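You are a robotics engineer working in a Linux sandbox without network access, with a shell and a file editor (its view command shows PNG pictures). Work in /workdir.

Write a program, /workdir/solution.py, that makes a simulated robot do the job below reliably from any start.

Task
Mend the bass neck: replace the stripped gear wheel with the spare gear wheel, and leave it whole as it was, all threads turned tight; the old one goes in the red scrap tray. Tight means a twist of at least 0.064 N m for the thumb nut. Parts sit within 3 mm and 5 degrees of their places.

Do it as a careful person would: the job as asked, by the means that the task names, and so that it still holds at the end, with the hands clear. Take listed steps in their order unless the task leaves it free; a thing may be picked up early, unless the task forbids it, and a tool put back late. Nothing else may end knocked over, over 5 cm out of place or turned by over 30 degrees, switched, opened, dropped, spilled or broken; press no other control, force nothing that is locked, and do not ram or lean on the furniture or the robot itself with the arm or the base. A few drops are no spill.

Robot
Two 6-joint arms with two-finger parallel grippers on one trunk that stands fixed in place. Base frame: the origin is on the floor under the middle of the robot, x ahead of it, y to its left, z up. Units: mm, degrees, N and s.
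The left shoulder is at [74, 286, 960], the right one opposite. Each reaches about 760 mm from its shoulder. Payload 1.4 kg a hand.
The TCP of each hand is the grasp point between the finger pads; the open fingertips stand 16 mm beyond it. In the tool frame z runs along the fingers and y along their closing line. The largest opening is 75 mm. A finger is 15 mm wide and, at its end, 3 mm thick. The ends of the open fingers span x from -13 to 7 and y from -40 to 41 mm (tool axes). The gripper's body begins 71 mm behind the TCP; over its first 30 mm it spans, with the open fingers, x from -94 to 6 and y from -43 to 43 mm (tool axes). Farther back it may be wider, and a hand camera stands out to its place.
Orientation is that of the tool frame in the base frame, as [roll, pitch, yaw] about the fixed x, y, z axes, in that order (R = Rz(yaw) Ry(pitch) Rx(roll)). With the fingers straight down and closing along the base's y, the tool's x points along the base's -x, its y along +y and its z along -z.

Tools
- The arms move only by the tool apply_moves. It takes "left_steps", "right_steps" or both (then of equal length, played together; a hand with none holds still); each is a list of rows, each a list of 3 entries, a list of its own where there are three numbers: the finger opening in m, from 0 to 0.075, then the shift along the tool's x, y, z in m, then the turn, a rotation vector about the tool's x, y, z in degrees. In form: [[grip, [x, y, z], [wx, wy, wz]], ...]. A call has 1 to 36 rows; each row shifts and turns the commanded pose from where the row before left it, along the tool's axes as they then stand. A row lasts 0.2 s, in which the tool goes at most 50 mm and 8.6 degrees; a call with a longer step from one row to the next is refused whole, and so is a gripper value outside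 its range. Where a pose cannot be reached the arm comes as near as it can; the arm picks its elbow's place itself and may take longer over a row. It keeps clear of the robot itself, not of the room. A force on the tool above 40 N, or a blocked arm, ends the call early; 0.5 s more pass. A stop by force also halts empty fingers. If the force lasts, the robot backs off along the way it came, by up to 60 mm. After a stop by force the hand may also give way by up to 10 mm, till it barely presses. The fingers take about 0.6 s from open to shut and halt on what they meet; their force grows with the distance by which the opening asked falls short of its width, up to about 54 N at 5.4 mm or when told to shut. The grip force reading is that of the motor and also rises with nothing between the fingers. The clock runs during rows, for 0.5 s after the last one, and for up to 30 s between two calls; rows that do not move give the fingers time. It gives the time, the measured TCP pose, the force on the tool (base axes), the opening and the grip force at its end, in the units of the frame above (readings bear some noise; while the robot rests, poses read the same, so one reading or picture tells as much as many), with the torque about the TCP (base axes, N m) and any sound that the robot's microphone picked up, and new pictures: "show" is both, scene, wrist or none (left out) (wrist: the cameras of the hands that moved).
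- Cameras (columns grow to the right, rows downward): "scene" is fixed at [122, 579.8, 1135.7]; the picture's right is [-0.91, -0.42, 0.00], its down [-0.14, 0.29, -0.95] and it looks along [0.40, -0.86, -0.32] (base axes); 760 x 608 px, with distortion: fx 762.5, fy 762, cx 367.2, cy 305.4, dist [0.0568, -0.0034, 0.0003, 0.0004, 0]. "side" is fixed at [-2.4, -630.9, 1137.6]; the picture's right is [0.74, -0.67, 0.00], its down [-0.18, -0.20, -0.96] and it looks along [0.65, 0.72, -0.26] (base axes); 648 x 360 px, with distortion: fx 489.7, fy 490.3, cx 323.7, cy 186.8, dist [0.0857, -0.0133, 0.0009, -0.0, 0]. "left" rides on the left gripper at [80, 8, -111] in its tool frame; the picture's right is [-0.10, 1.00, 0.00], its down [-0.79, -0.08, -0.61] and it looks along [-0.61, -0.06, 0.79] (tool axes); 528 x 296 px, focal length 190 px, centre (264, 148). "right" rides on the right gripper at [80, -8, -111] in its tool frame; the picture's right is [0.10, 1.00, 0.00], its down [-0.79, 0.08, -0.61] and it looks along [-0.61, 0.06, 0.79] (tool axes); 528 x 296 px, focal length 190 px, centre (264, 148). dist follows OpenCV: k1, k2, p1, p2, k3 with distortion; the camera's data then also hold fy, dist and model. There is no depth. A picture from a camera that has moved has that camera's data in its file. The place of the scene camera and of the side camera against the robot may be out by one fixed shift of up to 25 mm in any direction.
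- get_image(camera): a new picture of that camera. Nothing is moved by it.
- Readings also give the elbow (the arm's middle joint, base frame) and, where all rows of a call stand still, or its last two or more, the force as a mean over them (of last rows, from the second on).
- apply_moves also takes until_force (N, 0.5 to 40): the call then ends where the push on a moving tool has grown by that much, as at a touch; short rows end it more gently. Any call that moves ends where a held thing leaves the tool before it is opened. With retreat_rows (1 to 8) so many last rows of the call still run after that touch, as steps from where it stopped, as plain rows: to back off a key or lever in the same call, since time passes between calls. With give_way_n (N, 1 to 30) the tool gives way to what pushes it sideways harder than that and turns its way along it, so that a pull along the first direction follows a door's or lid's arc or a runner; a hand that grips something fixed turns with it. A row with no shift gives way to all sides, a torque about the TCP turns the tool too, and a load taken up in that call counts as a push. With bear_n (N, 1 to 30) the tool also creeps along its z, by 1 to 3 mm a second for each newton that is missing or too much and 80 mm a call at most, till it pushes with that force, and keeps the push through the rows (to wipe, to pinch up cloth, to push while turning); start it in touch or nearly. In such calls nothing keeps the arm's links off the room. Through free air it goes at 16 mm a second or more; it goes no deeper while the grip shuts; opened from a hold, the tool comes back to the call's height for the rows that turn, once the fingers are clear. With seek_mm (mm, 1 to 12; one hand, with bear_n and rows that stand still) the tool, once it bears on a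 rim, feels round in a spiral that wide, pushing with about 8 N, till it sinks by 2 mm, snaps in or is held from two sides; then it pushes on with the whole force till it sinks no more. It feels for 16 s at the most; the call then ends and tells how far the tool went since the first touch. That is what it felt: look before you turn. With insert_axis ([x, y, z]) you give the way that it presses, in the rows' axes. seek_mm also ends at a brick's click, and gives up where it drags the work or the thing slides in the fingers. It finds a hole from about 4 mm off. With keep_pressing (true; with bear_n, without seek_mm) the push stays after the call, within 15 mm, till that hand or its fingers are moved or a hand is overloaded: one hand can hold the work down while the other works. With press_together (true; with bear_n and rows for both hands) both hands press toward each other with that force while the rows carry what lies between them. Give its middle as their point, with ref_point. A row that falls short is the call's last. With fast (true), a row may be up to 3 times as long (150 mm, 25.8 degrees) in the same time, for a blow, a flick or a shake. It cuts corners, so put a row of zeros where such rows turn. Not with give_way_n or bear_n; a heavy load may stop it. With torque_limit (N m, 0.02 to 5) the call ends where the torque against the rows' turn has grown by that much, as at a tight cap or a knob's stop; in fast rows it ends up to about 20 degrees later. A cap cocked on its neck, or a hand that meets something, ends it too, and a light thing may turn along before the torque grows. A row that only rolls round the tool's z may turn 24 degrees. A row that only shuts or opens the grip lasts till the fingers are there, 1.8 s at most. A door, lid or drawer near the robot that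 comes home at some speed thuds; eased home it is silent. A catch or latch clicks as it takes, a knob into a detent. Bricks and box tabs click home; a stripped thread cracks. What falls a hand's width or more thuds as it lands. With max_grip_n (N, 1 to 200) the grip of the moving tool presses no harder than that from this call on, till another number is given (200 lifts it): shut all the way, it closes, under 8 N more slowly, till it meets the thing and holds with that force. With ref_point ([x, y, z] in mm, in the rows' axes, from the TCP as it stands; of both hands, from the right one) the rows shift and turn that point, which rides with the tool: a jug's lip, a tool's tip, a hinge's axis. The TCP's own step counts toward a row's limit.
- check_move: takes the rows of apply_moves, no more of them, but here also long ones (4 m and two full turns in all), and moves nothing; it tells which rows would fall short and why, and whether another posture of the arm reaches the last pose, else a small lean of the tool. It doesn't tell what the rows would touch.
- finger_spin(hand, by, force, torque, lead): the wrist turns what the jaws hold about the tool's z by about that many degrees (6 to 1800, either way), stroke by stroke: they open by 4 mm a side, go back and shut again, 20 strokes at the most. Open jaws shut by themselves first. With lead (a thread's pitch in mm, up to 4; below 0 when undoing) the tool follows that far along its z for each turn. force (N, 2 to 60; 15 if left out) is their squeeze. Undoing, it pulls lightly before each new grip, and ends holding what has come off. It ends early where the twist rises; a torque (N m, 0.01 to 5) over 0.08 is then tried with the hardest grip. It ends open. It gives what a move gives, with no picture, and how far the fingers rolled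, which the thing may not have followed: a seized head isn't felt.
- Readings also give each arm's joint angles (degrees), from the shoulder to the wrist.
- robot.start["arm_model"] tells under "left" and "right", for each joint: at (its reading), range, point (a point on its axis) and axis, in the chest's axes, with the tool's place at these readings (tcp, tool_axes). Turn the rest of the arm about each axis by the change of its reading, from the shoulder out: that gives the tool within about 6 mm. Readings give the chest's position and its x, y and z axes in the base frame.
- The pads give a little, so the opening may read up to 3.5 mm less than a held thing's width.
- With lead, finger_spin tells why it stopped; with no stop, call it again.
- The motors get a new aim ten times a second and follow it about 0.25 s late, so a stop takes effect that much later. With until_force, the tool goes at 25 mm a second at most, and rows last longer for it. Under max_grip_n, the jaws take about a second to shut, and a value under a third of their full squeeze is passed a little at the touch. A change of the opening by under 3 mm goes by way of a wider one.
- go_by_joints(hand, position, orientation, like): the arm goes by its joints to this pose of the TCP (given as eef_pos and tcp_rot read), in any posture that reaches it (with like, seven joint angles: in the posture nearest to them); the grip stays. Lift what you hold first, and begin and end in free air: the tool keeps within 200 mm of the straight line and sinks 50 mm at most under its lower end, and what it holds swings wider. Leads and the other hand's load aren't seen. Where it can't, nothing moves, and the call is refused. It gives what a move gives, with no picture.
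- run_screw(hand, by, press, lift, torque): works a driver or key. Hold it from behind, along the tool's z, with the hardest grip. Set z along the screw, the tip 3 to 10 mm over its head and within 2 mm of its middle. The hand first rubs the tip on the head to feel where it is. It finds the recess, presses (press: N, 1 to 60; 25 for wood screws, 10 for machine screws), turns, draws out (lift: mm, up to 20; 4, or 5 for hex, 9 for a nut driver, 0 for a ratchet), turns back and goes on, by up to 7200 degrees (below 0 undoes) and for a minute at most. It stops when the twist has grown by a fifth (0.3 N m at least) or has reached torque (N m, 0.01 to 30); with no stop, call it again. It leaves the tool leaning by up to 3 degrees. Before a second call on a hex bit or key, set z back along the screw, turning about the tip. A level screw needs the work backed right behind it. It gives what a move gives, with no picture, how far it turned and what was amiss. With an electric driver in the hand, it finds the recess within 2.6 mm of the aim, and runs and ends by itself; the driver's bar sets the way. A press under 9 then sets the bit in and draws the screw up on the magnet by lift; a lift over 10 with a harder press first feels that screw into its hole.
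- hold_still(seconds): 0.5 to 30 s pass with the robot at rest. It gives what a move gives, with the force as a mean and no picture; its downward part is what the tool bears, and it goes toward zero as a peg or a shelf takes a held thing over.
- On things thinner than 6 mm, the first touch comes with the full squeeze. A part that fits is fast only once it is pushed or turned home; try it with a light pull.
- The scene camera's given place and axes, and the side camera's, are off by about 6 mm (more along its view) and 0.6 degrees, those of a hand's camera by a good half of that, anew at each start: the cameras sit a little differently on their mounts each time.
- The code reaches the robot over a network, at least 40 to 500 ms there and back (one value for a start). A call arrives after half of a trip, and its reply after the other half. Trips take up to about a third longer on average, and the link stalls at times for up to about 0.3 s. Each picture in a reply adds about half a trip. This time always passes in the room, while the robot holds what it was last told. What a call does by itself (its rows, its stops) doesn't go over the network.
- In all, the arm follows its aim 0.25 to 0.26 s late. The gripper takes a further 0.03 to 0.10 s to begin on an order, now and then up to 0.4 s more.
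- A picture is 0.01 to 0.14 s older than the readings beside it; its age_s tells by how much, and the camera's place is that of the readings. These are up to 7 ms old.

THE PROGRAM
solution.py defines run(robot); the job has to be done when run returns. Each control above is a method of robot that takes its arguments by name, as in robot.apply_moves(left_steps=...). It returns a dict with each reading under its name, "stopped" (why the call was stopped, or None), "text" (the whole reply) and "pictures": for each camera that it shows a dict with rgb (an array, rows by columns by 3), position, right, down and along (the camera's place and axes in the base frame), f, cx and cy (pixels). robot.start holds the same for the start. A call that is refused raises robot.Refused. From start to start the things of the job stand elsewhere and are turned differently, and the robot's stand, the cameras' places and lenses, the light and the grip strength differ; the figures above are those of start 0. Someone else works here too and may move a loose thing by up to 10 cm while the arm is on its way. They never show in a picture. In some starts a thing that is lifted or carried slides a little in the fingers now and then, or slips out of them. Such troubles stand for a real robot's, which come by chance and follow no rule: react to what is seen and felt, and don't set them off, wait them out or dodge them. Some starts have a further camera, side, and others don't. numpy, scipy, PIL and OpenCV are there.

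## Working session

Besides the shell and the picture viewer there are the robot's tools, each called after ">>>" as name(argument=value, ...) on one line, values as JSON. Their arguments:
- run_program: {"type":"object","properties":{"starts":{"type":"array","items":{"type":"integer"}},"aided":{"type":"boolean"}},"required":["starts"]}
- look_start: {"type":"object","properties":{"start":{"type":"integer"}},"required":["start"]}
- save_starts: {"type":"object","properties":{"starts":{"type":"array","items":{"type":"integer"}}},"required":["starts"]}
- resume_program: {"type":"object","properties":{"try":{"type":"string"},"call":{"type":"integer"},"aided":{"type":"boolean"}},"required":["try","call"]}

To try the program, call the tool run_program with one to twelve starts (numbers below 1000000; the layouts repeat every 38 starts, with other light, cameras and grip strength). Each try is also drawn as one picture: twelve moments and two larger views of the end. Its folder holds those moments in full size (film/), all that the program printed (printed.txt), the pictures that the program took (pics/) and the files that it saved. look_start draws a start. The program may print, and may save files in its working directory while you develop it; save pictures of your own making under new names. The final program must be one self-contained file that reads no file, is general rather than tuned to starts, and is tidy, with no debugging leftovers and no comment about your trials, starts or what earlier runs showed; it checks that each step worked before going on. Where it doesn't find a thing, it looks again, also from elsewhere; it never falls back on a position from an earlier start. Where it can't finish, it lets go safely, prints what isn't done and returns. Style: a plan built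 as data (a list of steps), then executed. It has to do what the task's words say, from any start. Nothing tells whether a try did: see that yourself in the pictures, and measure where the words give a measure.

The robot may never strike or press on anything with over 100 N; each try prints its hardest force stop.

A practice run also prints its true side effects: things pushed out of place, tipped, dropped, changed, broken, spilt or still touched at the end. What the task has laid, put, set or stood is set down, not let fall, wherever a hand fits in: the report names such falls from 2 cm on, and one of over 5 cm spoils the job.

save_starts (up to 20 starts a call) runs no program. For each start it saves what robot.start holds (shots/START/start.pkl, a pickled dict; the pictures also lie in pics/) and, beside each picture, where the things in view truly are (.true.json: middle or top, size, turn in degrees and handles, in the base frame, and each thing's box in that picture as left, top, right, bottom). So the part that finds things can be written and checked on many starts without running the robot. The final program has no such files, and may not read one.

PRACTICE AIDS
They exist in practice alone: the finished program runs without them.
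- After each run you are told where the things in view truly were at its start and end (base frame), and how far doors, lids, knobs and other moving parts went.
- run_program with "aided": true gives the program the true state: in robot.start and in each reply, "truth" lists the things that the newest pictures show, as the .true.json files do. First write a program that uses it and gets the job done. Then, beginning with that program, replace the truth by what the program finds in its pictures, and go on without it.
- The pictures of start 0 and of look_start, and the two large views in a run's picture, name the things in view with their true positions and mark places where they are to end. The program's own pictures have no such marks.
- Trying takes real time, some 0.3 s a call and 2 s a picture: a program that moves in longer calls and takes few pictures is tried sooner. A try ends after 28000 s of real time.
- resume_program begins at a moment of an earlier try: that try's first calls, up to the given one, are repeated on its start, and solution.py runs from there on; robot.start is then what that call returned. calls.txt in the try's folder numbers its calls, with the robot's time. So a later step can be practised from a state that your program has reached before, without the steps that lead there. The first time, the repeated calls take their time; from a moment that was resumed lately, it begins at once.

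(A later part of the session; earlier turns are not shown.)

```bash
cd /workdir; sed -n 331,620p src/e_job.py; cat dev.py
```

```text
                    continue
            views.append(arm.view())
            if count >= 2:
                break
        if not self.head:
            raise Trouble("the headstock is nowhere to be seen")
        for roll in (85, 0, -85):
            views.append(self.travel(arm, *self.vantage(arm, self.head.rings(), roll * DEG)))
        self.head.pick_stripped(views)

    def find_the_rest(self):
        for roll in (-60, 0, 60):
            self.travel(self.left, *self.vantage(self.left, self.head.rings(), roll * DEG))
        if not self.left.sighted:
            raise Trouble("the left hand's camera doesn't find the tuners")
        self.travel(self.left, *pose_from(LOOKOUTS["left"][0]))
        middle = self.on_table(self.head.middle)
        nearest = np.inf
        for view, _ in self.space.views:
            self.tray = Tray.find(view, middle) or self.tray
            place = find_part(view, SPARE, middle, 300)
            if place is not None and length(view.place - place) < nearest:
                nearest, self.places[SPARE] = length(view.place - place), place
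        if not self.tray:
            self.locate_tray([self.left, self.right])
        if SPARE not in self.places:
            self.locate(SPARE)

    def over_stud(self, rot, opening=None):
        arm = self.right
        self.travel(arm, self.tcp_at(0), rot, opening)
        self.reach(arm, self.tcp_at(-8), rot, 2.5)
        if not self.head.sight(arm):
            raise Trouble("the tuners are not in sight")

    def grip_nut(self, heading, force):
        arm, depth = self.right, NUT.seat - 1 - min(0.5 * self.strokes, 6.0)
        self.reach(arm, self.tcp_at(depth), pointing(heading), np.array([2.0, 2.0, 1.5]))
        arm.close(force)
        if not arm.holds(NUT):
            raise Trouble("the thumb nut is not between the fingers")
        return depth

    def nut_is_loose(self, heading, depth):
        """Pull lightly at the nut; if it stays, ease off again."""
        arm, before = self.right, self.right.tips()[2]
        arm.go(at_height(arm.pose(arm.aim)[0], self.tcp_at(depth - 15)[2]), pointing(heading), step=5.0)
        if arm.tips()[2] > max(before + 3, self.head.work[2] - depth + 6):
            return True
        arm.go(at_height(arm.pose(arm.aim)[0], self.tcp_at(depth)[2]), pointing(heading))
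        return False

    def unscrew(self):
        arm, (first, last) = self.right, self.stroke_ends()
        self.over_stud(pointing(first), 34)
        self.head.marks = self.head.others
        for _ in range(24):
            depth = self.grip_nut(first, 30)
            arm.swing(self.tcp_at(depth), (first, last), rise=2.0)
            self.strokes += 1
            bottom, pose = self.head.work - (NUT.seat - min(0.5 * self.strokes, 7.0)) * UP, arm.pose()
            if self.nut_is_loose(last, depth):
                arm.load = Load(NUT, bottom, pose)
                arm.close()
                return
            arm.open(34)
            arm.swing(self.tcp_at(depth - 2), (last, first))
        raise Trouble("the thumb nut doesn't come off")

    def lift_off(self, part):
        arm, rot, opening = self.right, self.grip_axes(part), 2 * part.radius + 12
        self.over_stud(rot, opening)
        depth = part.seat - 1.5
        for _ in range(3):
            self.reach(arm, self.tcp_at(depth), rot, np.array([1.5, 1.5, 0.9]))
            arm.close()
            if arm.holds(part):
                arm.load = Load(part, self.head.work - part.seat * UP, arm.pose())
                arm.go(self.tcp_at(-14), rot, step=4.0)
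                return
            depth += -1.0 if arm.opening > 2 * part.radius else 1.0
            arm.open(opening)
        raise Trouble(f"the {part.name} is not on the stud")

    def take_off(self, part):
        """Take a part off the stud and lay it on the mat."""
        if part in self.places:
            try:
                return self.locate(part)
            except Lost:
                del self.places[part]
        self.unscrew() if part is NUT else self.lift_off(part)
        self.lay_aside(self.right)
        self.check_laid(self.right, part)

    def check_laid(self, arm, part):
        place = find_part(arm.view(), part, self.places[part], 40)
        if place is None:
            raise Trouble(f"the {part.name} is not where it was laid")
        self.places[part] = place

    def in_tray(self, arm):
        return self.tray.holds(self.locate_tray([arm]), OLD)

    def scrap(self):
        """Lay the stripped gear wheel in the red tray."""
        if self.attempt and self.in_tray(self.left):
            return
        ways = self.ways_to(self.left, self.tray.floor, 40) + self.ways_to(self.right, self.tray.floor, 40)
        if not ways:
            raise Trouble("the red tray is out of reach")
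        arm = min(ways, key=lambda way: way.cost).arm
        self.take(OLD, arm, (0, 10, 20, 30))
        for _ in range(3):
            self.locate_tray([arm])
            ways = [way for way in self.ways_to(arm, self.tray.floor, 40) if (way.rot @ arm.load.axes)[2, 2] > 0.6]
            if not ways or ways[0].risk > MOST_RISK:
                raise Trouble("the red tray is out of this hand's reach")
            view = self.travel(arm, ways[0].place, ways[0].rot)
            if self.tray.still_there(view):
                self.lower(arm, self.tray.floor, ways[0].rot, 2.0)
                break
        if arm.load or not self.in_tray(arm):
            raise Trouble("the stripped gear wheel is not in the tray")
        del self.places[OLD]

    def weigh_up(self):
        """Measure, against the mat, how the load sits in the fingers. Tells whether it sits well."""
        arm, load = self.right, self.right.load
        up = load.part.height * load.axes[:, 2]
        top, share = fit_part(arm.hand_view(), load.part, load.bottom + up, (3.0, 0.4, 0.01), load.axes)
        load.bottom = top - up
        return share > 0.45 and abs(load.bottom[0]) < 4.5

    def set_on_stud(self, part, rot):
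        """Set the load on the stud's end and feel for its hole, with a light push.

        Gives the TCP's place with the load on the stud's end, and whether it has sunk deeper.
        """
        arm = self.right
        level = self.head.work - UP - rot @ arm.load.bottom
        self.reach(arm, level + 9 * UP, rot, np.array([1.2, 1.2, 3.0]))
        goal = level - 6 * UP
        for radius in (0.0, 0.0, 0.0) if part is NUT else (0.0, 1.5, 2.5, 2.5, 3.5, 3.5):
            arm.tremble(goal, rot, radius, show="wrist")
            self.head.sight(arm)
            miss = level - arm.pose()[0]
            if miss[2] > 3 or (part is NUT and length(miss[:2]) < 1.2):
                break
            goal = goal + 0.8 * at_height(miss, 0)
        return level, miss[2] > 3

    def slide_on(self, part):
        arm, rot = self.right, self.grip_axes(part)
        self.over_stud(rot)
        for _ in range(2):
            level, sunk = self.set_on_stud(part, rot)
            if sunk:
                seated = at_height(arm.pose()[0], level[2] + 1 - part.seat)
                arm.tremble(seated - 4 * UP, rot)
                if arm.pose()[0][2] < seated[2] + 3:
                    arm.open(2 * part.radius + 14)
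                    return
            arm.go(level + 16 * UP, rot, step=4.0)
        raise Trouble(f"the {part.name} doesn't go onto the stud")

    def start_thread(self):
        arm, (first, last) = self.right, self.stroke_ends()
        self.over_stud(pointing(last))
        for _ in range(3):
            level, _ = self.set_on_stud(NUT, pointing(last))
            depth = self.head.work[2] + TIP - level[2]
            arm.swing(self.tcp_at(depth + 6), (last, first), round_point=arm.load.bottom)
            if not self.nut_is_loose(first, depth):
                arm.open(34)
                self.strokes = max(self.strokes - 1, 10)
                return
            arm.swing(self.tcp_at(-15), (first, last))
        raise Trouble("the thumb nut doesn't take the thread")

    def put_on(self, part):
        """Fetch a part from the mat and put it on the stud."""
        arm = self.right
        if not (self.attempt and part not in self.places):
            self.take(part, arm, (0,))
            place, rot = arm.pose()
            arm.go(place + 45 * UP, rot, step=10.0, show="wrist")
            if not self.weigh_up():
                raise Trouble(f"the {part.name} sits badly in the fingers")
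            self.start_thread() if part is NUT else self.slide_on(part)
        if part is not NUT:
            self.over_stud(self.grip_axes(WASHER), 40)
            if not self.head.shows(arm.view(), part):
                self.places[part] = self.on_table(self.head.work)
                raise Trouble(f"the {part.name} is not on the stud")

    def nut_is_tight(self):
        """With the hardest grip, turn on in small steps until the twist is well over what is asked."""
        arm, heading = self.right, self.right.bearing(self.head.work) + 30 * DEG
        depth = self.grip_nut(heading, 200)
        idle = np.clip(np.median(self.idle_twists or [0.0]), 0.04, 0.3)
        for _ in range(20):
            arm.swing(self.tcp_at(depth), (heading, heading - 2.5 * DEG))
            heading -= 2.5 * DEG
            if arm.twist - idle > FIRM_TWIST:
                print(f"the thumb nut bears a twist of {arm.twist - idle:.2f} N m")
                break
        tight = arm.twist - idle > FIRM_TWIST
        arm.open(34)
        return tight

    def tighten(self):
        arm, (first, last) = self.right, self.stroke_ends()
        if arm.tips()[2] > self.head.work[2] + 5:
            self.over_stud(pointing(last), 34)
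        for _ in range(24):
            arm.swing(self.tcp_at(1), (heading_of(arm.pose()[1]), last))
            depth, home = self.grip_nut(last, 15), False
            try:
                arm.swing(self.tcp_at(depth), (last, first), rise=-0.5, torque_limit=0.1)
                self.idle_twists.append(arm.twist)
                self.strokes = max(self.strokes - 1, 0)
            except Stopped:
                home = True
            arm.open(34)
            if (home or self.strokes < 1) and self.nut_is_tight():
                return
        raise Trouble("the thumb nut doesn't get tight")

    def inspect(self):
        """The mended tuner has to stand as high as the others, on a brass wheel."""
        arm = self.right
        self.over_stud(self.grip_axes(WASHER), 60)
        higher = self.head.stands_higher(arm.view())
        if abs(higher) > 2.5:
            raise Trouble(f"the thumb nut stands {higher:.1f} mm higher than the others")

    def withdraw(self):
        self.recover()
        for arm in (self.right, self.left):
            self.park(arm)


FIRM_TWIST = 0.18       # N m; the task asks for 0.064
ATTEMPTS = 5
PLAN = [
    ("find the tuner with the stripped gear wheel", Repair.find_head),
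    ("find the spare gear wheel and the red tray", Repair.find_the_rest),
    ("take off the thumb nut", Repair.take_off, NUT),
    ("take off the washer", Repair.take_off, WASHER),
    ("take off the stripped gear wheel", Repair.take_off, OLD),
    ("lay the stripped gear wheel in the red tray", Repair.scrap),
    ("put on the spare gear wheel", Repair.put_on, SPARE),
    ("put on the washer", Repair.put_on, WASHER),
    ("start the thumb nut", Repair.put_on, NUT),
    ("tighten the thumb nut", Repair.tighten),
    ("inspect the tuner", Repair.inspect),
]


def carry_out(job, title, step, *arguments):
    """Try a step until it has worked. Tells whether it did."""
    for job.attempt in range(ATTEMPTS):
        try:
            if job.attempt:
                job.recover()
            step(job, *arguments)
            print("done:", title)
            return True
        except Trouble as trouble:
            print(f"trying to {title}: {trouble}")
    return False


def run(robot):
    job = Repair(robot)
    for number, step in enumerate(PLAN):
        if not carry_out(job, *step):
            print("NOT DONE:", "; ".join(title for title, *_ in PLAN[number:]))
            break
    carry_out(job, "take the hands away", Repair.withdraw)
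import glob,pickle,os,numpy as np
np.set_printoptions(precision=2,suppress=True,linewidth=200,formatter={'float':lambda x:'%.2f'%x})
def load(g):
    for f in sorted(glob.glob('/workdir/src/*.py')): exec(compile(open(f).read(),f,'exec'),g)
def extra(o): return ' | '.join(l for l in o['text'].split('\n') if l and not l.startswith(('left_','right_','chest','clock','right joints','left joints')))
def tru(o,name,near=None):
    T=[t for t in o.get('truth',[]) if t['name']==name]
    if near is not None: T=sorted(T,key=lambda t:np.linalg.norm(np.array(t['centre'])-near))[:1]
    return [(t['centre'],t['tilt'],t['yaw']) for t in T]
def t6(R):
    tcp,_,A,P=R.chain.links(R.joints)
    return float(A[5]@(np.array(R.reply[R.side+'_torque'])+np.cross(tcp-P[5],R.force)/1000))
import cv2,copy
def _pack(o):
    o=dict(o)
    for k in('scene','left','right','side'): o.pop(k,None)
    o['pictures']={c:dict(p,rgb=cv2.imencode('.png',p['rgb'])[1]) for c,p in o.get('pictures',{}).items()}
    return o
def _unpack(o):
    o=dict(o); o['pictures']={c:dict(p,rgb=cv2.imdecode(p['rgb'],1)) for c,p in o['pictures'].items()}
    return o
def readlog(run):
    out=[]
    with open(f'/workdir/runs/{run}/log.pkl','rb') as f:
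        while True:
            try: out.append(pickle.load(f))
            except EOFError: return out
class EndOfLog(BaseException): pass
class _Refused(Exception): pass
class Rec:
    """records calls; replays the first n calls of an earlier run"""
    def __init__(s,robot,run=None,n=10**9):
        s.robot=robot; s.old=readlog(run)[:n+1] if run else []; s.n=0
        s.Refused=robot.Refused if robot else _Refused
        s.f=open('log.pkl','wb') if robot else None
        e=s.old[0] if s.old else ('start',{},_pack(robot.start))
        s.start=_unpack(e[2]); s.put(e); s.last=s.start; s.truth=s.start.get('truth')
    def put(s,e):
        if s.f: pickle.dump(e,s.f); s.f.flush()
    @property
    def live(s): return s.n>=len(s.old)
    def __getattr__(s,name):
        if name.startswith('_'): raise AttributeError(name)
        def call(**kw):
            s.n+=1
            if s.n<len(s.old):
                e=s.old[s.n]
                if e[0]!=name: print('REPLAY MISMATCH',s.n,e[0],name); raise EndOfLog
                o=_unpack(e[2])
            elif s.robot is None: raise EndOfLog
            else: o=getattr(s.robot,name)(**kw); e=(name,kw,_pack(o))
            s.put(e); s.last=o; s.truth=o.get('truth',s.truth); return o
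        return call
```

```bash
cd /workdir; ls runs/022; cat tr.sh; for r in runs/022/*/; do echo $r; grep nut_is_loose $r/trace.txt | awk '{print $1,$4,$6,$7,$8,$16,$17,$18}' | tail -8; done 2>&1 | head -80
```

```text
#!/bin/bash
# tr.sh run from to
awk -v a=$2 -v b=$3 '/^#/{n=substr($1,2)+0} n>=a&&n<=b' runs/$1/trace.txt | sed -E 's/carry_out>//; s/>settle>go>play/>S/; s/>settle>go/>S/; s/>go>play/>G/; s/>play//; s/([0-9]\.[0-9])[0-9]( |\])/\1\2/g; s/take_off>//; s/put_on>//; s/ gf [0-9]+//' | cut -c1-${4:-170}
runs/022/*/
grep: runs/022/*//trace.txt: No such file or directoryls: cannot access 'runs/022': No such file or directory
```

```bash
cd /workdir; cat t13.py t18.py t20.py t11.py; cat exp1.py
```

```text
# when did the neck / neighbours move?
from dev import *
import sys
for run in sys.argv[1:]:
    L=readlog(run); T={}
    for l in open(f'runs/{run}/trace.txt'):
        if l[0]=='#': T[int(l.split()[0][1:])]=l.split(' tip')[0].replace('carry_out>','')
    ref={}; print(run); lastn={}
    for n,e in enumerate(L):
        if not e[2].get('pictures'): continue
        for t in e[2].get('truth',[]):
            if t['name'] not in('brass gear wheel','red scrap tray') : continue
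            c=np.array(t.get('centre',t.get('top'))); k=next((k for k in ref if k[0]==t['name'] and np.linalg.norm(ref[k][0]-c)<25),None)
            if k is None: k=(t['name'],len(ref)); ref[k]=(c,t['yaw'])
            elif np.linalg.norm(ref[k][0]-c)>float(os.environ.get('TH',0.8)) or abs(ref[k][1]-t['yaw'])>2:
                print(' ',lastn[k],'->',T.get(n,n),k[0][:5],ref[k][0],'d',c-ref[k][0],'yaw %.1f'%(t['yaw']-ref[k][1])); ref[k]=(c,t['yaw'])
            lastn[k]=n
# events: where the job's things were, whenever they change place or tilt
from dev import *
import sys
for run in sys.argv[1:]:
    L=readlog(run); T={}
    for l in open(f'runs/{run}/trace.txt'):
        if l[0]=='#': T[int(l.split()[0][1:])]='>'.join(l.split()[3].split('>')[1:4])
    print(run); last={}; fixed=None
    for n,e in enumerate(L):
        if not e[2].get('pictures'): continue
        tr=e[2].get('truth',[]); brass=[np.array(t['centre']) for t in tr if t['name']=='brass gear wheel']
        if fixed is None or len(brass)==3: fixed=brass
        for t in tr:
            c=np.array(t.get('centre',t.get('top'))); nm=t['name']
            if nm in('thumb nut','nylon thrust washer') and any(np.linalg.norm((c-f)[:2])<9 and c[2]>805 for f in fixed): continue
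            if nm not in('thumb nut','nylon thrust washer','spare gear wheel','stripped gear wheel','red scrap tray'): continue
            tilt=t.get('tilt',0); held=c[2]>(826 if np.hypot(c[0]-420,c[1]+78)<40 else 765)
            o=last.get(nm)
            if o is not None and (np.linalg.norm(o[0]-c)>6 and not(held and o[2]) or abs(tilt-o[1])>4): print('  #%d %s: %s %s tilt %s'%(n,T.get(n,''),nm[-12:],c.astype(int),tilt))
            if o is None or np.linalg.norm(o[0]-c)>6 or abs(tilt-o[1])>4: last[nm]=(c,tilt,held)
import sys; from devrun import *
def patch(G,rec,jobs):
    R=G['Repair']; w=R.weigh_up
    def w2(s):
        b=s.right.load.bottom.copy(); r=w(s); print(rec.n,s.right.load.part.name[:6],'%.1f>%.1f'%(b[0],s.right.load.bottom[0]),end=' | '); return r
    R.weigh_up=w2; G['print']=lambda *a:None
import subprocess
main(None,sys.argv[1],patch=patch); print()
from dev import *
from dev import _unpack
import sys
L=readlog(sys.argv[1]); ims=[]
for n in map(int,sys.argv[3:]):
    o=_unpack(L[n][2]); p=list(o['pictures'].values())[0]['rgb']
    x0,y0,x1,y1,s=map(int,sys.argv[2].split(','))
    im=cv2.resize(p[y0:y1,x0:x1],None,fx=s,fy=s,interpolation=cv2.INTER_CUBIC)
    cv2.putText(im,str(n),(5,20),0,0.7,(255,255,0),2); ims.append(im)
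cols=max(1,1600//ims[0].shape[1])
while len(ims)%cols and len(ims)>cols: ims.append(ims[0]*0)
cv2.imwrite('tmp/m.png',np.vstack([np.hstack(ims[i:i+cols]) for i in range(0,len(ims),cols)])[...,::-1])
import sys; sys.path.insert(0,'/workdir')
from dev import *
import dev
# replay the old code up to the call, then go on with the new Arm methods
def run(robot):
    G={}
    for f in sorted(glob.glob('/workdir/old/src_v1/*.py')): exec(compile(open(f).read(),f,'exec'),G)
    N={}; load(N)
    rec=Rec(robot,'019_start19',193); R=G['Repair']; UP=G['UP']
    G['print']=lambda *a:None
    class Done(BaseException): pass
    old=R.set_on_stud
    def set_on_stud(s,part,rot):
        if part.name!='washer': return old(s,part,rot)
        for m in ('line','tremble','go'): setattr(G['Arm'],m,getattr(N['Arm'],m))
        arm=s.right; print('load',arm.load.bottom)
        rng=np.random.default_rng(0)
        for size,off in [(1.5,(0,0)),(1.5,(1,1)),(1.5,(1.5,1.5)),(1.5,(-3,-3)),(1.5,(1.5,-1.5)),(1.5,(-2,2)),(1.5,(2.5,-2.5)),(1.9,(1,1)),(1.9,(1.5,1.5)),(1.9,(1.5,-1.5)),(1.9,(-2.5,2.5))]:
            seated=s.head.work-part.seat*UP-rot@arm.load.bottom; level=seated+(part.seat-1)*UP+np.r_[off,0]
            s.reach(arm,level+8*UP,rot,np.array([1.5,1.5,3.0])); target=level-6*UP; out=[]
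            for radius in (0,1.5,2.5,3.5,3.5):
                arm.tremble(target,rot,radius,size=size,show='wrist'); raw=arm.pose()[0]-level; s.head.sight(arm); b=arm.pose()[0]-level
                out.append('%.1f,%.1f>%.1f,%.1f,%.1f'%(*raw[:2],*b))
                if b[2]<-3: break
                target=target-0.8*np.r_[b[:2],0]
            arm.tremble(level+10*UP,rot,size=size)
            print(size,off,' | '.join(out))
        raise Done
    R.set_on_stud=set_on_stud
    try: G['run'](rec)
    except Done: pass
```

```bash
cd /workdir; ls runs | tail -30; for r in runs/022_start*; do echo $r; grep -n nut_is_loose $r/trace.txt | sed -E 's/carry_out>//' | awk '{print $1,substr($4,1,22),$6,$7,$8,$9,$16,$17,$18,$19}' | tail -7; done 2>&1 | head -70
```

```text
010_start1
011_start1
012_start1
013_start1
014_start1
015_start11
015_start17
015_start19
015_start2
015_start21
015_start32
015_start33
015_start5
016_start1
017_start1
018_start3
019_start11
019_start17
019_start19
019_start33
020_start19
021_start19
022_start38
022_start40
022_start42
022_start43
022_start44
022_start45
022_start57
022_start71
runs/022_start38
90:#87 take_off>unscrew>nut_i [-1.31 -1.02 -1.97] h126 [-0.70 -0.30 -6.60] Tz
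91:#88 take_off>unscrew>nut_i [0.07 -0.41 -2.78] h126 [1.20 1.60 0.00] Tz
97:#94 take_off>unscrew>nut_i [-2.11 0.09 0.29] h126 [-0.40 -0.60 -4.90] Tz
98:#95 take_off>unscrew>nut_i [-0.83 0.51 -0.61] h126 [3.20 2.20 2.80] Tz
104:#101 take_off>unscrew>nut_i [-0.73 -0.99 8.54] h126 [-1.90 -1.00 -1.40] Tz
207:#203 put_on>start_thread>nu [1.30 -5.91 -1.75] h-53 [-3.50 -0.70 -9.20] Tz
208:#204 put_on>start_thread>nu [2.59 -4.97 -3.08] h-53 [-0.20 -0.50 -1.00] Tz
runs/022_start40
93:#90 take_off>unscrew>nut_i [-0.64 -0.67 -0.68] h124 [-0.80 -1.90 -4.60] Tz
94:#91 take_off>unscrew>nut_i [0.56 0.03 -1.63] h124 [2.40 1.30 2.30] Tz
100:#97 take_off>unscrew>nut_i [-0.84 0.47 1.85] h124 [0.90 1.50 -3.40] Tz
101:#98 take_off>unscrew>nut_i [-0.06 1.06 1.18] h124 [3.10 3.90 4.50] Tz
107:#104 take_off>unscrew>nut_i [-1.71 -0.14 8.30] h124 [0.70 0.70 -0.40] Tz
209:#205 put_on>start_thread>nu [-0.76 -3.84 -2.43] h-55 [-3.30 -1.30 -9.50] Tz
210:#206 put_on>start_thread>nu [-0.13 -2.83 -3.32] h-55 [2.30 1.10 -0.50] Tz
runs/022_start42
90:#87 take_off>unscrew>nut_i [-0.93 -0.14 -0.85] h124 [-0.40 -1.10 -6.50] Tz
91:#88 take_off>unscrew>nut_i [-0.16 0.62 -1.62] h124 [1.70 1.50 0.70] Tz
97:#94 take_off>unscrew>nut_i [-1.24 -0.79 -0.14] h125 [-6.00 -6.10 -5.70] Tz
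98:#95 take_off>unscrew>nut_i [-0.20 0.24 -0.71] h125 [0.80 1.40 2.30] Tz
105:#102 take_off>unscrew>nut_i [-2.33 -1.11 7.42] h125 [-0.90 -1.50 -1.50] Tz
208:#204 put_on>start_thread>nu [-0.80 -3.13 -2.85] h-55 [-4.70 -1.70 -9.80] Tz
209:#205 put_on>start_thread>nu [-0.09 -2.51 -3.81] h-55 [2.20 0.90 -0.50] Tz
runs/022_start43
runs/022_start44
88:#85 take_off>unscrew>nut_i [-0.01 -0.31 -0.53] h124 [-2.50 -2.50 -7.20] Tz
89:#86 take_off>unscrew>nut_i [1.98 0.03 -1.17] h124 [2.80 3.30 0.70] Tz
95:#92 take_off>unscrew>nut_i [0.34 -0.14 -0.85] h124 [-0.10 -0.90 -6.00] Tz
96:#93 take_off>unscrew>nut_i [1.07 0.76 -1.68] h124 [1.00 1.80 1.20] Tz
102:#99 take_off>unscrew>nut_i [-1.21 -1.36 7.21] h124 [-0.40 -0.10 -0.90] Tz
201:#197 put_on>start_thread>nu [-2.50 -1.66 -2.83] h-55 [-2.00 -0.10 -7.80] Tz
202:#198 put_on>start_thread>nu [-1.69 -0.78 -3.74] h-55 [1.30 1.30 0.40] Tz
runs/022_start45
86:#83 take_off>unscrew>nut_i [-2.44 -0.63 -0.99] h118 [-2.40 -2.00 -5.70] Tz
87:#84 take_off>unscrew>nut_i [-1.64 -0.12 -1.56] h118 [3.20 1.90 1.70] Tz
94:#91 take_off>unscrew>nut_i [-2.42 -0.24 -0.02] h117 [-1.00 -1.30 -6.10] Tz
95:#92 take_off>unscrew>nut_i [-1.54 0.45 -0.99] h117 [1.30 0.30 1.00] Tz
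101:#98 take_off>unscrew>nut_i [-2.60 -0.91 -0.26] h118 [-1.70 -0.70 -6.30] Tz
102:#99 take_off>unscrew>nut_i [-1.49 -0.11 -1.03] h118 [0.50 0.50 1.90] Tz
108:#105 take_off>unscrew>nut_i [-0.88 0.29 7.78] h118 [0.80 0.00 -1.40] Tz
runs/022_start57
92:#89 take_off>unscrew>nut_i [-0.60 -0.11 -0.39] h125 [-0.60 -1.00 -5.10] Tz
93:#90 take_off>unscrew>nut_i [0.23 0.78 -1.35] h125 [2.00 2.70 1.80] Tz
101:#98 take_off>unscrew>nut_i [-0.88 0.22 0.72] h125 [-0.10 -1.30 -5.30] Tz
102:#99 take_off>unscrew>nut_i [0.02 0.70 -0.54] h125 [-0.20 -0.40 2.10] Tz
109:#106 take_off>unscrew>nut_i [-2.18 -1.33 8.37] h125 [-2.30 -3.00 -1.10] Tz
217:#213 put_on>start_thread>nu [-1.42 -5.04 -1.28] h-54 [-5.00 -2.00 -9.30] Tz
218:#214 put_on>start_thread>nu [-1.29 -4.00 -3.17] h-54 [-3.20 -2.60 -1.40] Tz
runs/022_start71
93:#90 take_off>unscrew>nut_i [-1.79 -0.81 -1.52] h124 [-0.40 -1.70 -6.30] Tz
94:#91 take_off>unscrew>nut_i [-0.51 -0.02 -2.61] h124 [-0.30 -1.00 0.50] Tz
100:#97 take_off>unscrew>nut_i [-1.88 -0.54 0.74] h125 [-0.60 -0.60 -5.40] Tz
101:#98 take_off>unscrew>nut_i [-0.32 -0.25 -0.26] h125 [0.90 1.20 1.60] Tz
110:#107 take_off>unscrew>nut_i [-3.02 0.17 8.23] h124 [0.60 0.10 -1.30] Tz
250:#246 put_on>start_thread>nu [-1.48 -5.53 -0.78] h-55 [-5.10 -0.80 -9.30] Tz
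251:#247 put_on>start_thread>nu [-1.07 -4.62 -1.60] h-55 [-1.20 -0.90 -2.10] Tz
```

```bash
cd /workdir; ./tr.sh 022_start38 196 210 200; ./tr.sh 022_start38 88 104 200; ./tr.sh 022_start71 238 250 200
```

```text
#196 t644 r go tip [-101.9 34.7 -42.9] h45 l0 op 16.7 F [-1.5 -1.6 -1.4] Tz 0.0 
#197 t646 r start_thread>over_stud>travel>rise>go tip [-102.2 34.0 24.6] h45 l1 op 16.7 F [0.1 -0.5 -0.6] Tz 0.0 
#198 t652 r start_thread>over_stud>travel>S tip [-0.7 0.1 24.4] h126 l0 op 16.7 F [-0.7 -0.1 0.0] Tz 0.0 
#199 t656 r start_thread>over_stud>reach>S tip [0.1 0.7 7.8] h126 l0 op 16.5 F [-1.0 -0.6 -0.7] Tz 0.0 
#200 t659 r start_thread>set_on_stud>reach>S tip [-2.8 1.9 6.3] h126 l0 op 16.5 F [0.9 -0.5 0.1] Tz -0.0 
#201 t663 r start_thread>set_on_stud>tremble tip [-1.7 2.9 -2.3] h126 l0 op 16.5 F [0.6 0.8 2.3] Tz 0.0 
#202 t669 r start_thread>swing tip [3.2 -4.5 -3.5] h-53 l0 op 16.5 F [0.8 0.3 2.7] Tz 0.0 
#203 t670 r start_thread>nut_is_loose>go tip [1.3 -5.9 -1.7] h-53 l1 op 16.5 F [-3.5 -0.7 -9.2] Tz -0.0 
#204 t672 r start_thread>nut_is_loose>go tip [2.5 -4.9 -3.0] h-53 l0 op 16.5 F [-0.2 -0.5 -1.0] Tz -0.0 
#205 t673 r start_thread>open tip [2.5 -4.6 -2.9] h-54 l1 op 34.6 F [-0.4 0.4 -1.1] Tz 0.0 
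== done: start the thumb nut
#206 t679 r tighten>swing tip [0.8 -0.1 -1.5] h126 l0 op 34.6 F [0.6 1.0 0.3] Tz -0.0 
#207 t682 r tighten>grip_nut>reach>S tip [0.5 -0.4 -0.1] h126 l0 op 34.6 F [0.5 -0.4 -0.7] Tz 0.0 
#208 t684 r tighten>grip_nut>close tip [-0.2 0.0 -0.2] h126 l0 op 17.0 F [-0.3 -0.5 0.1] Tz 0.0 
#209 t694 r tighten>swing tip [0.3 -1.9 -1.3] h-53 l1 op 17.0 F [-3.0 -1.5 0.4] Tz 0.0 
#210 t695 r tighten>open tip [0.4 -1.5 -1.1] h-53 l1 op 34.0 F [1.4 0.5 0.4] Tz 0.0 
#88 t301 r unscrew>nut_is_loose>go tip [0.0 -0.4 -2.7] h126 l0 op 17.0 F [1.2 1.6 0.0] Tz 0.0 
#89 t302 r unscrew>open tip [0.3 -0.8 -2.6] h126 l0 op 34.0 F [0.9 0.4 -0.3] Tz 0.0 
#90 t308 r unscrew>swing tip [-0.7 1.1 -2.2] h-53 l0 op 34.0 F [1.2 1.0 1.0] Tz 0.0 
#91 t312 r unscrew>grip_nut>reach>S tip [0.8 0.0 -1.7] h-54 l0 op 34.0 F [1.7 0.9 -0.7] Tz 0.0 
#92 t313 r unscrew>grip_nut>close tip [0.4 -0.4 -2.1] h-54 l0 op 16.7 F [-1.5 -0.5 0.7] Tz -0.0 
#93 t319 r unscrew>swing tip [-1.3 1.3 -0.8] h126 l1 op 16.7 F [1.9 2.4 2.8] Tz -0.0 
#94 t321 r unscrew>nut_is_loose>go tip [-2.1 0.0 0.2] h126 l1 op 16.7 F [-0.4 -0.6 -4.9] Tz -0.0 
#95 t322 r unscrew>nut_is_loose>go tip [-0.8 0.5 -0.6] h126 l1 op 16.7 F [3.2 2.2 2.8] Tz -0.0 
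#96 t323 r unscrew>open tip [-0.9 0.4 -0.6] h126 l1 op 33.8 F [1.5 1.1 -0.7] Tz -0.0 
#97 t329 r unscrew>swing tip [-1.5 0.0 -1.6] h-54 l0 op 33.8 F [1.2 1.4 -0.2] Tz -0.0 
#98 t332 r unscrew>grip_nut>reach>S tip [-1.8 0.1 -1.4] h-54 l0 op 33.8 F [1.5 1.4 -0.7] Tz -0.0 
#99 t334 r unscrew>grip_nut>close tip [0.7 -0.4 -2.3] h-54 l0 op 16.7 F [0.5 0.3 0.2] Tz -0.0 
#100 t340 r unscrew>swing tip [0.2 -1.1 -1.0] h126 l0 op 16.7 F [-2.9 -1.9 0.4] Tz -0.0 
#101 t341 r unscrew>nut_is_loose>go tip [-0.7 -0.9 8.5] h126 l1 op 16.7 F [-1.9 -1.0 -1.4] Tz -0.0 
#102 t342 r unscrew>close tip [0.0 -0.0 10.0] h126 l0 op 16.5 F [2.2 1.2 -0.6] Tz 0.0 
#103 t346 r lay_aside>travel>rise>go tip [0.2 -0.6 23.4] h126 l0 op 16.5 F [-0.1 -1.0 -0.7] Tz 0.0 
#104 t352 r lay_aside>travel>S tip [-102.1 36.3 23.4] h55 l0 op 16.5 F [0.0 0.5 0.9] Tz 0.0 
#238 t850 r take>pick>close tip [-56.0 90.2 -81.6] h44 l1 op 17.7 F [1.2 1.3 2.7] Tz 0.0 
#239 t852 r go tip [-56.0 88.9 -40.3] h44 l0 op 17.7 F [-1.5 0.2 -1.1] Tz 0.0 
#240 t854 r start_thread>over_stud>travel>rise>go tip [-55.5 88.7 26.5] h44 l1 op 17.7 F [5.4 6.6 -0.5] Tz -0.0 
#241 t860 r start_thread>over_stud>travel>S tip [-0.1 -0.0 24.8] h125 l0 op 17.7 F [-1.1 -1.1 0.3] Tz 0.0 
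#242 t864 r start_thread>over_stud>reach>S tip [-0.0 0.7 7.7] h125 l0 op 17.7 F [-2.0 -1.1 -0.7] Tz -0.0 
#243 t868 r start_thread>set_on_stud>reach>S tip [-0.4 1.3 7.3] h125 l0 op 17.7 F [0.5 0.4 0.0] Tz -0.0 
#244 t871 r start_thread>set_on_stud>tremble tip [-1.2 2.1 -1.7] h125 l0 op 17.7 F [0.8 -0.1 1.7] Tz 0.0 
#245 t878 r start_thread>swing tip [1.7 -2.7 -2.6] h-55 l1 op 17.7 F [0.6 -0.2 1.9] Tz 0.0 
#246 t880 r start_thread>nut_is_loose>go tip [-1.4 -5.5 -0.7] h-55 l1 op 17.7 F [-5.1 -0.8 -9.3] Tz -0.0 
#247 t881 r start_thread>nut_is_loose>go tip [-1.0 -4.6 -1.6] h-55 l1 op 17.7 F [-1.2 -0.9 -2.1] Tz -0.0 
#248 t882 r start_thread>open tip [0.4 -2.6 -1.4] h-55 l1 op 33.7 F [1.3 0.3 -0.8] Tz 0.0 
== done: start the thumb nut
#249 t888 r tighten>swing tip [-1.4 -1.8 -1.7] h124 l0 op 33.7 F [1.0 -0.1 -0.4] Tz 0.0 
#250 t892 r tighten>grip_nut>reach>S tip [-1.2 0.9 0.5] h125 l0 op 33.7 F [-2.1 -0.7 0.3] Tz -0.0 
```

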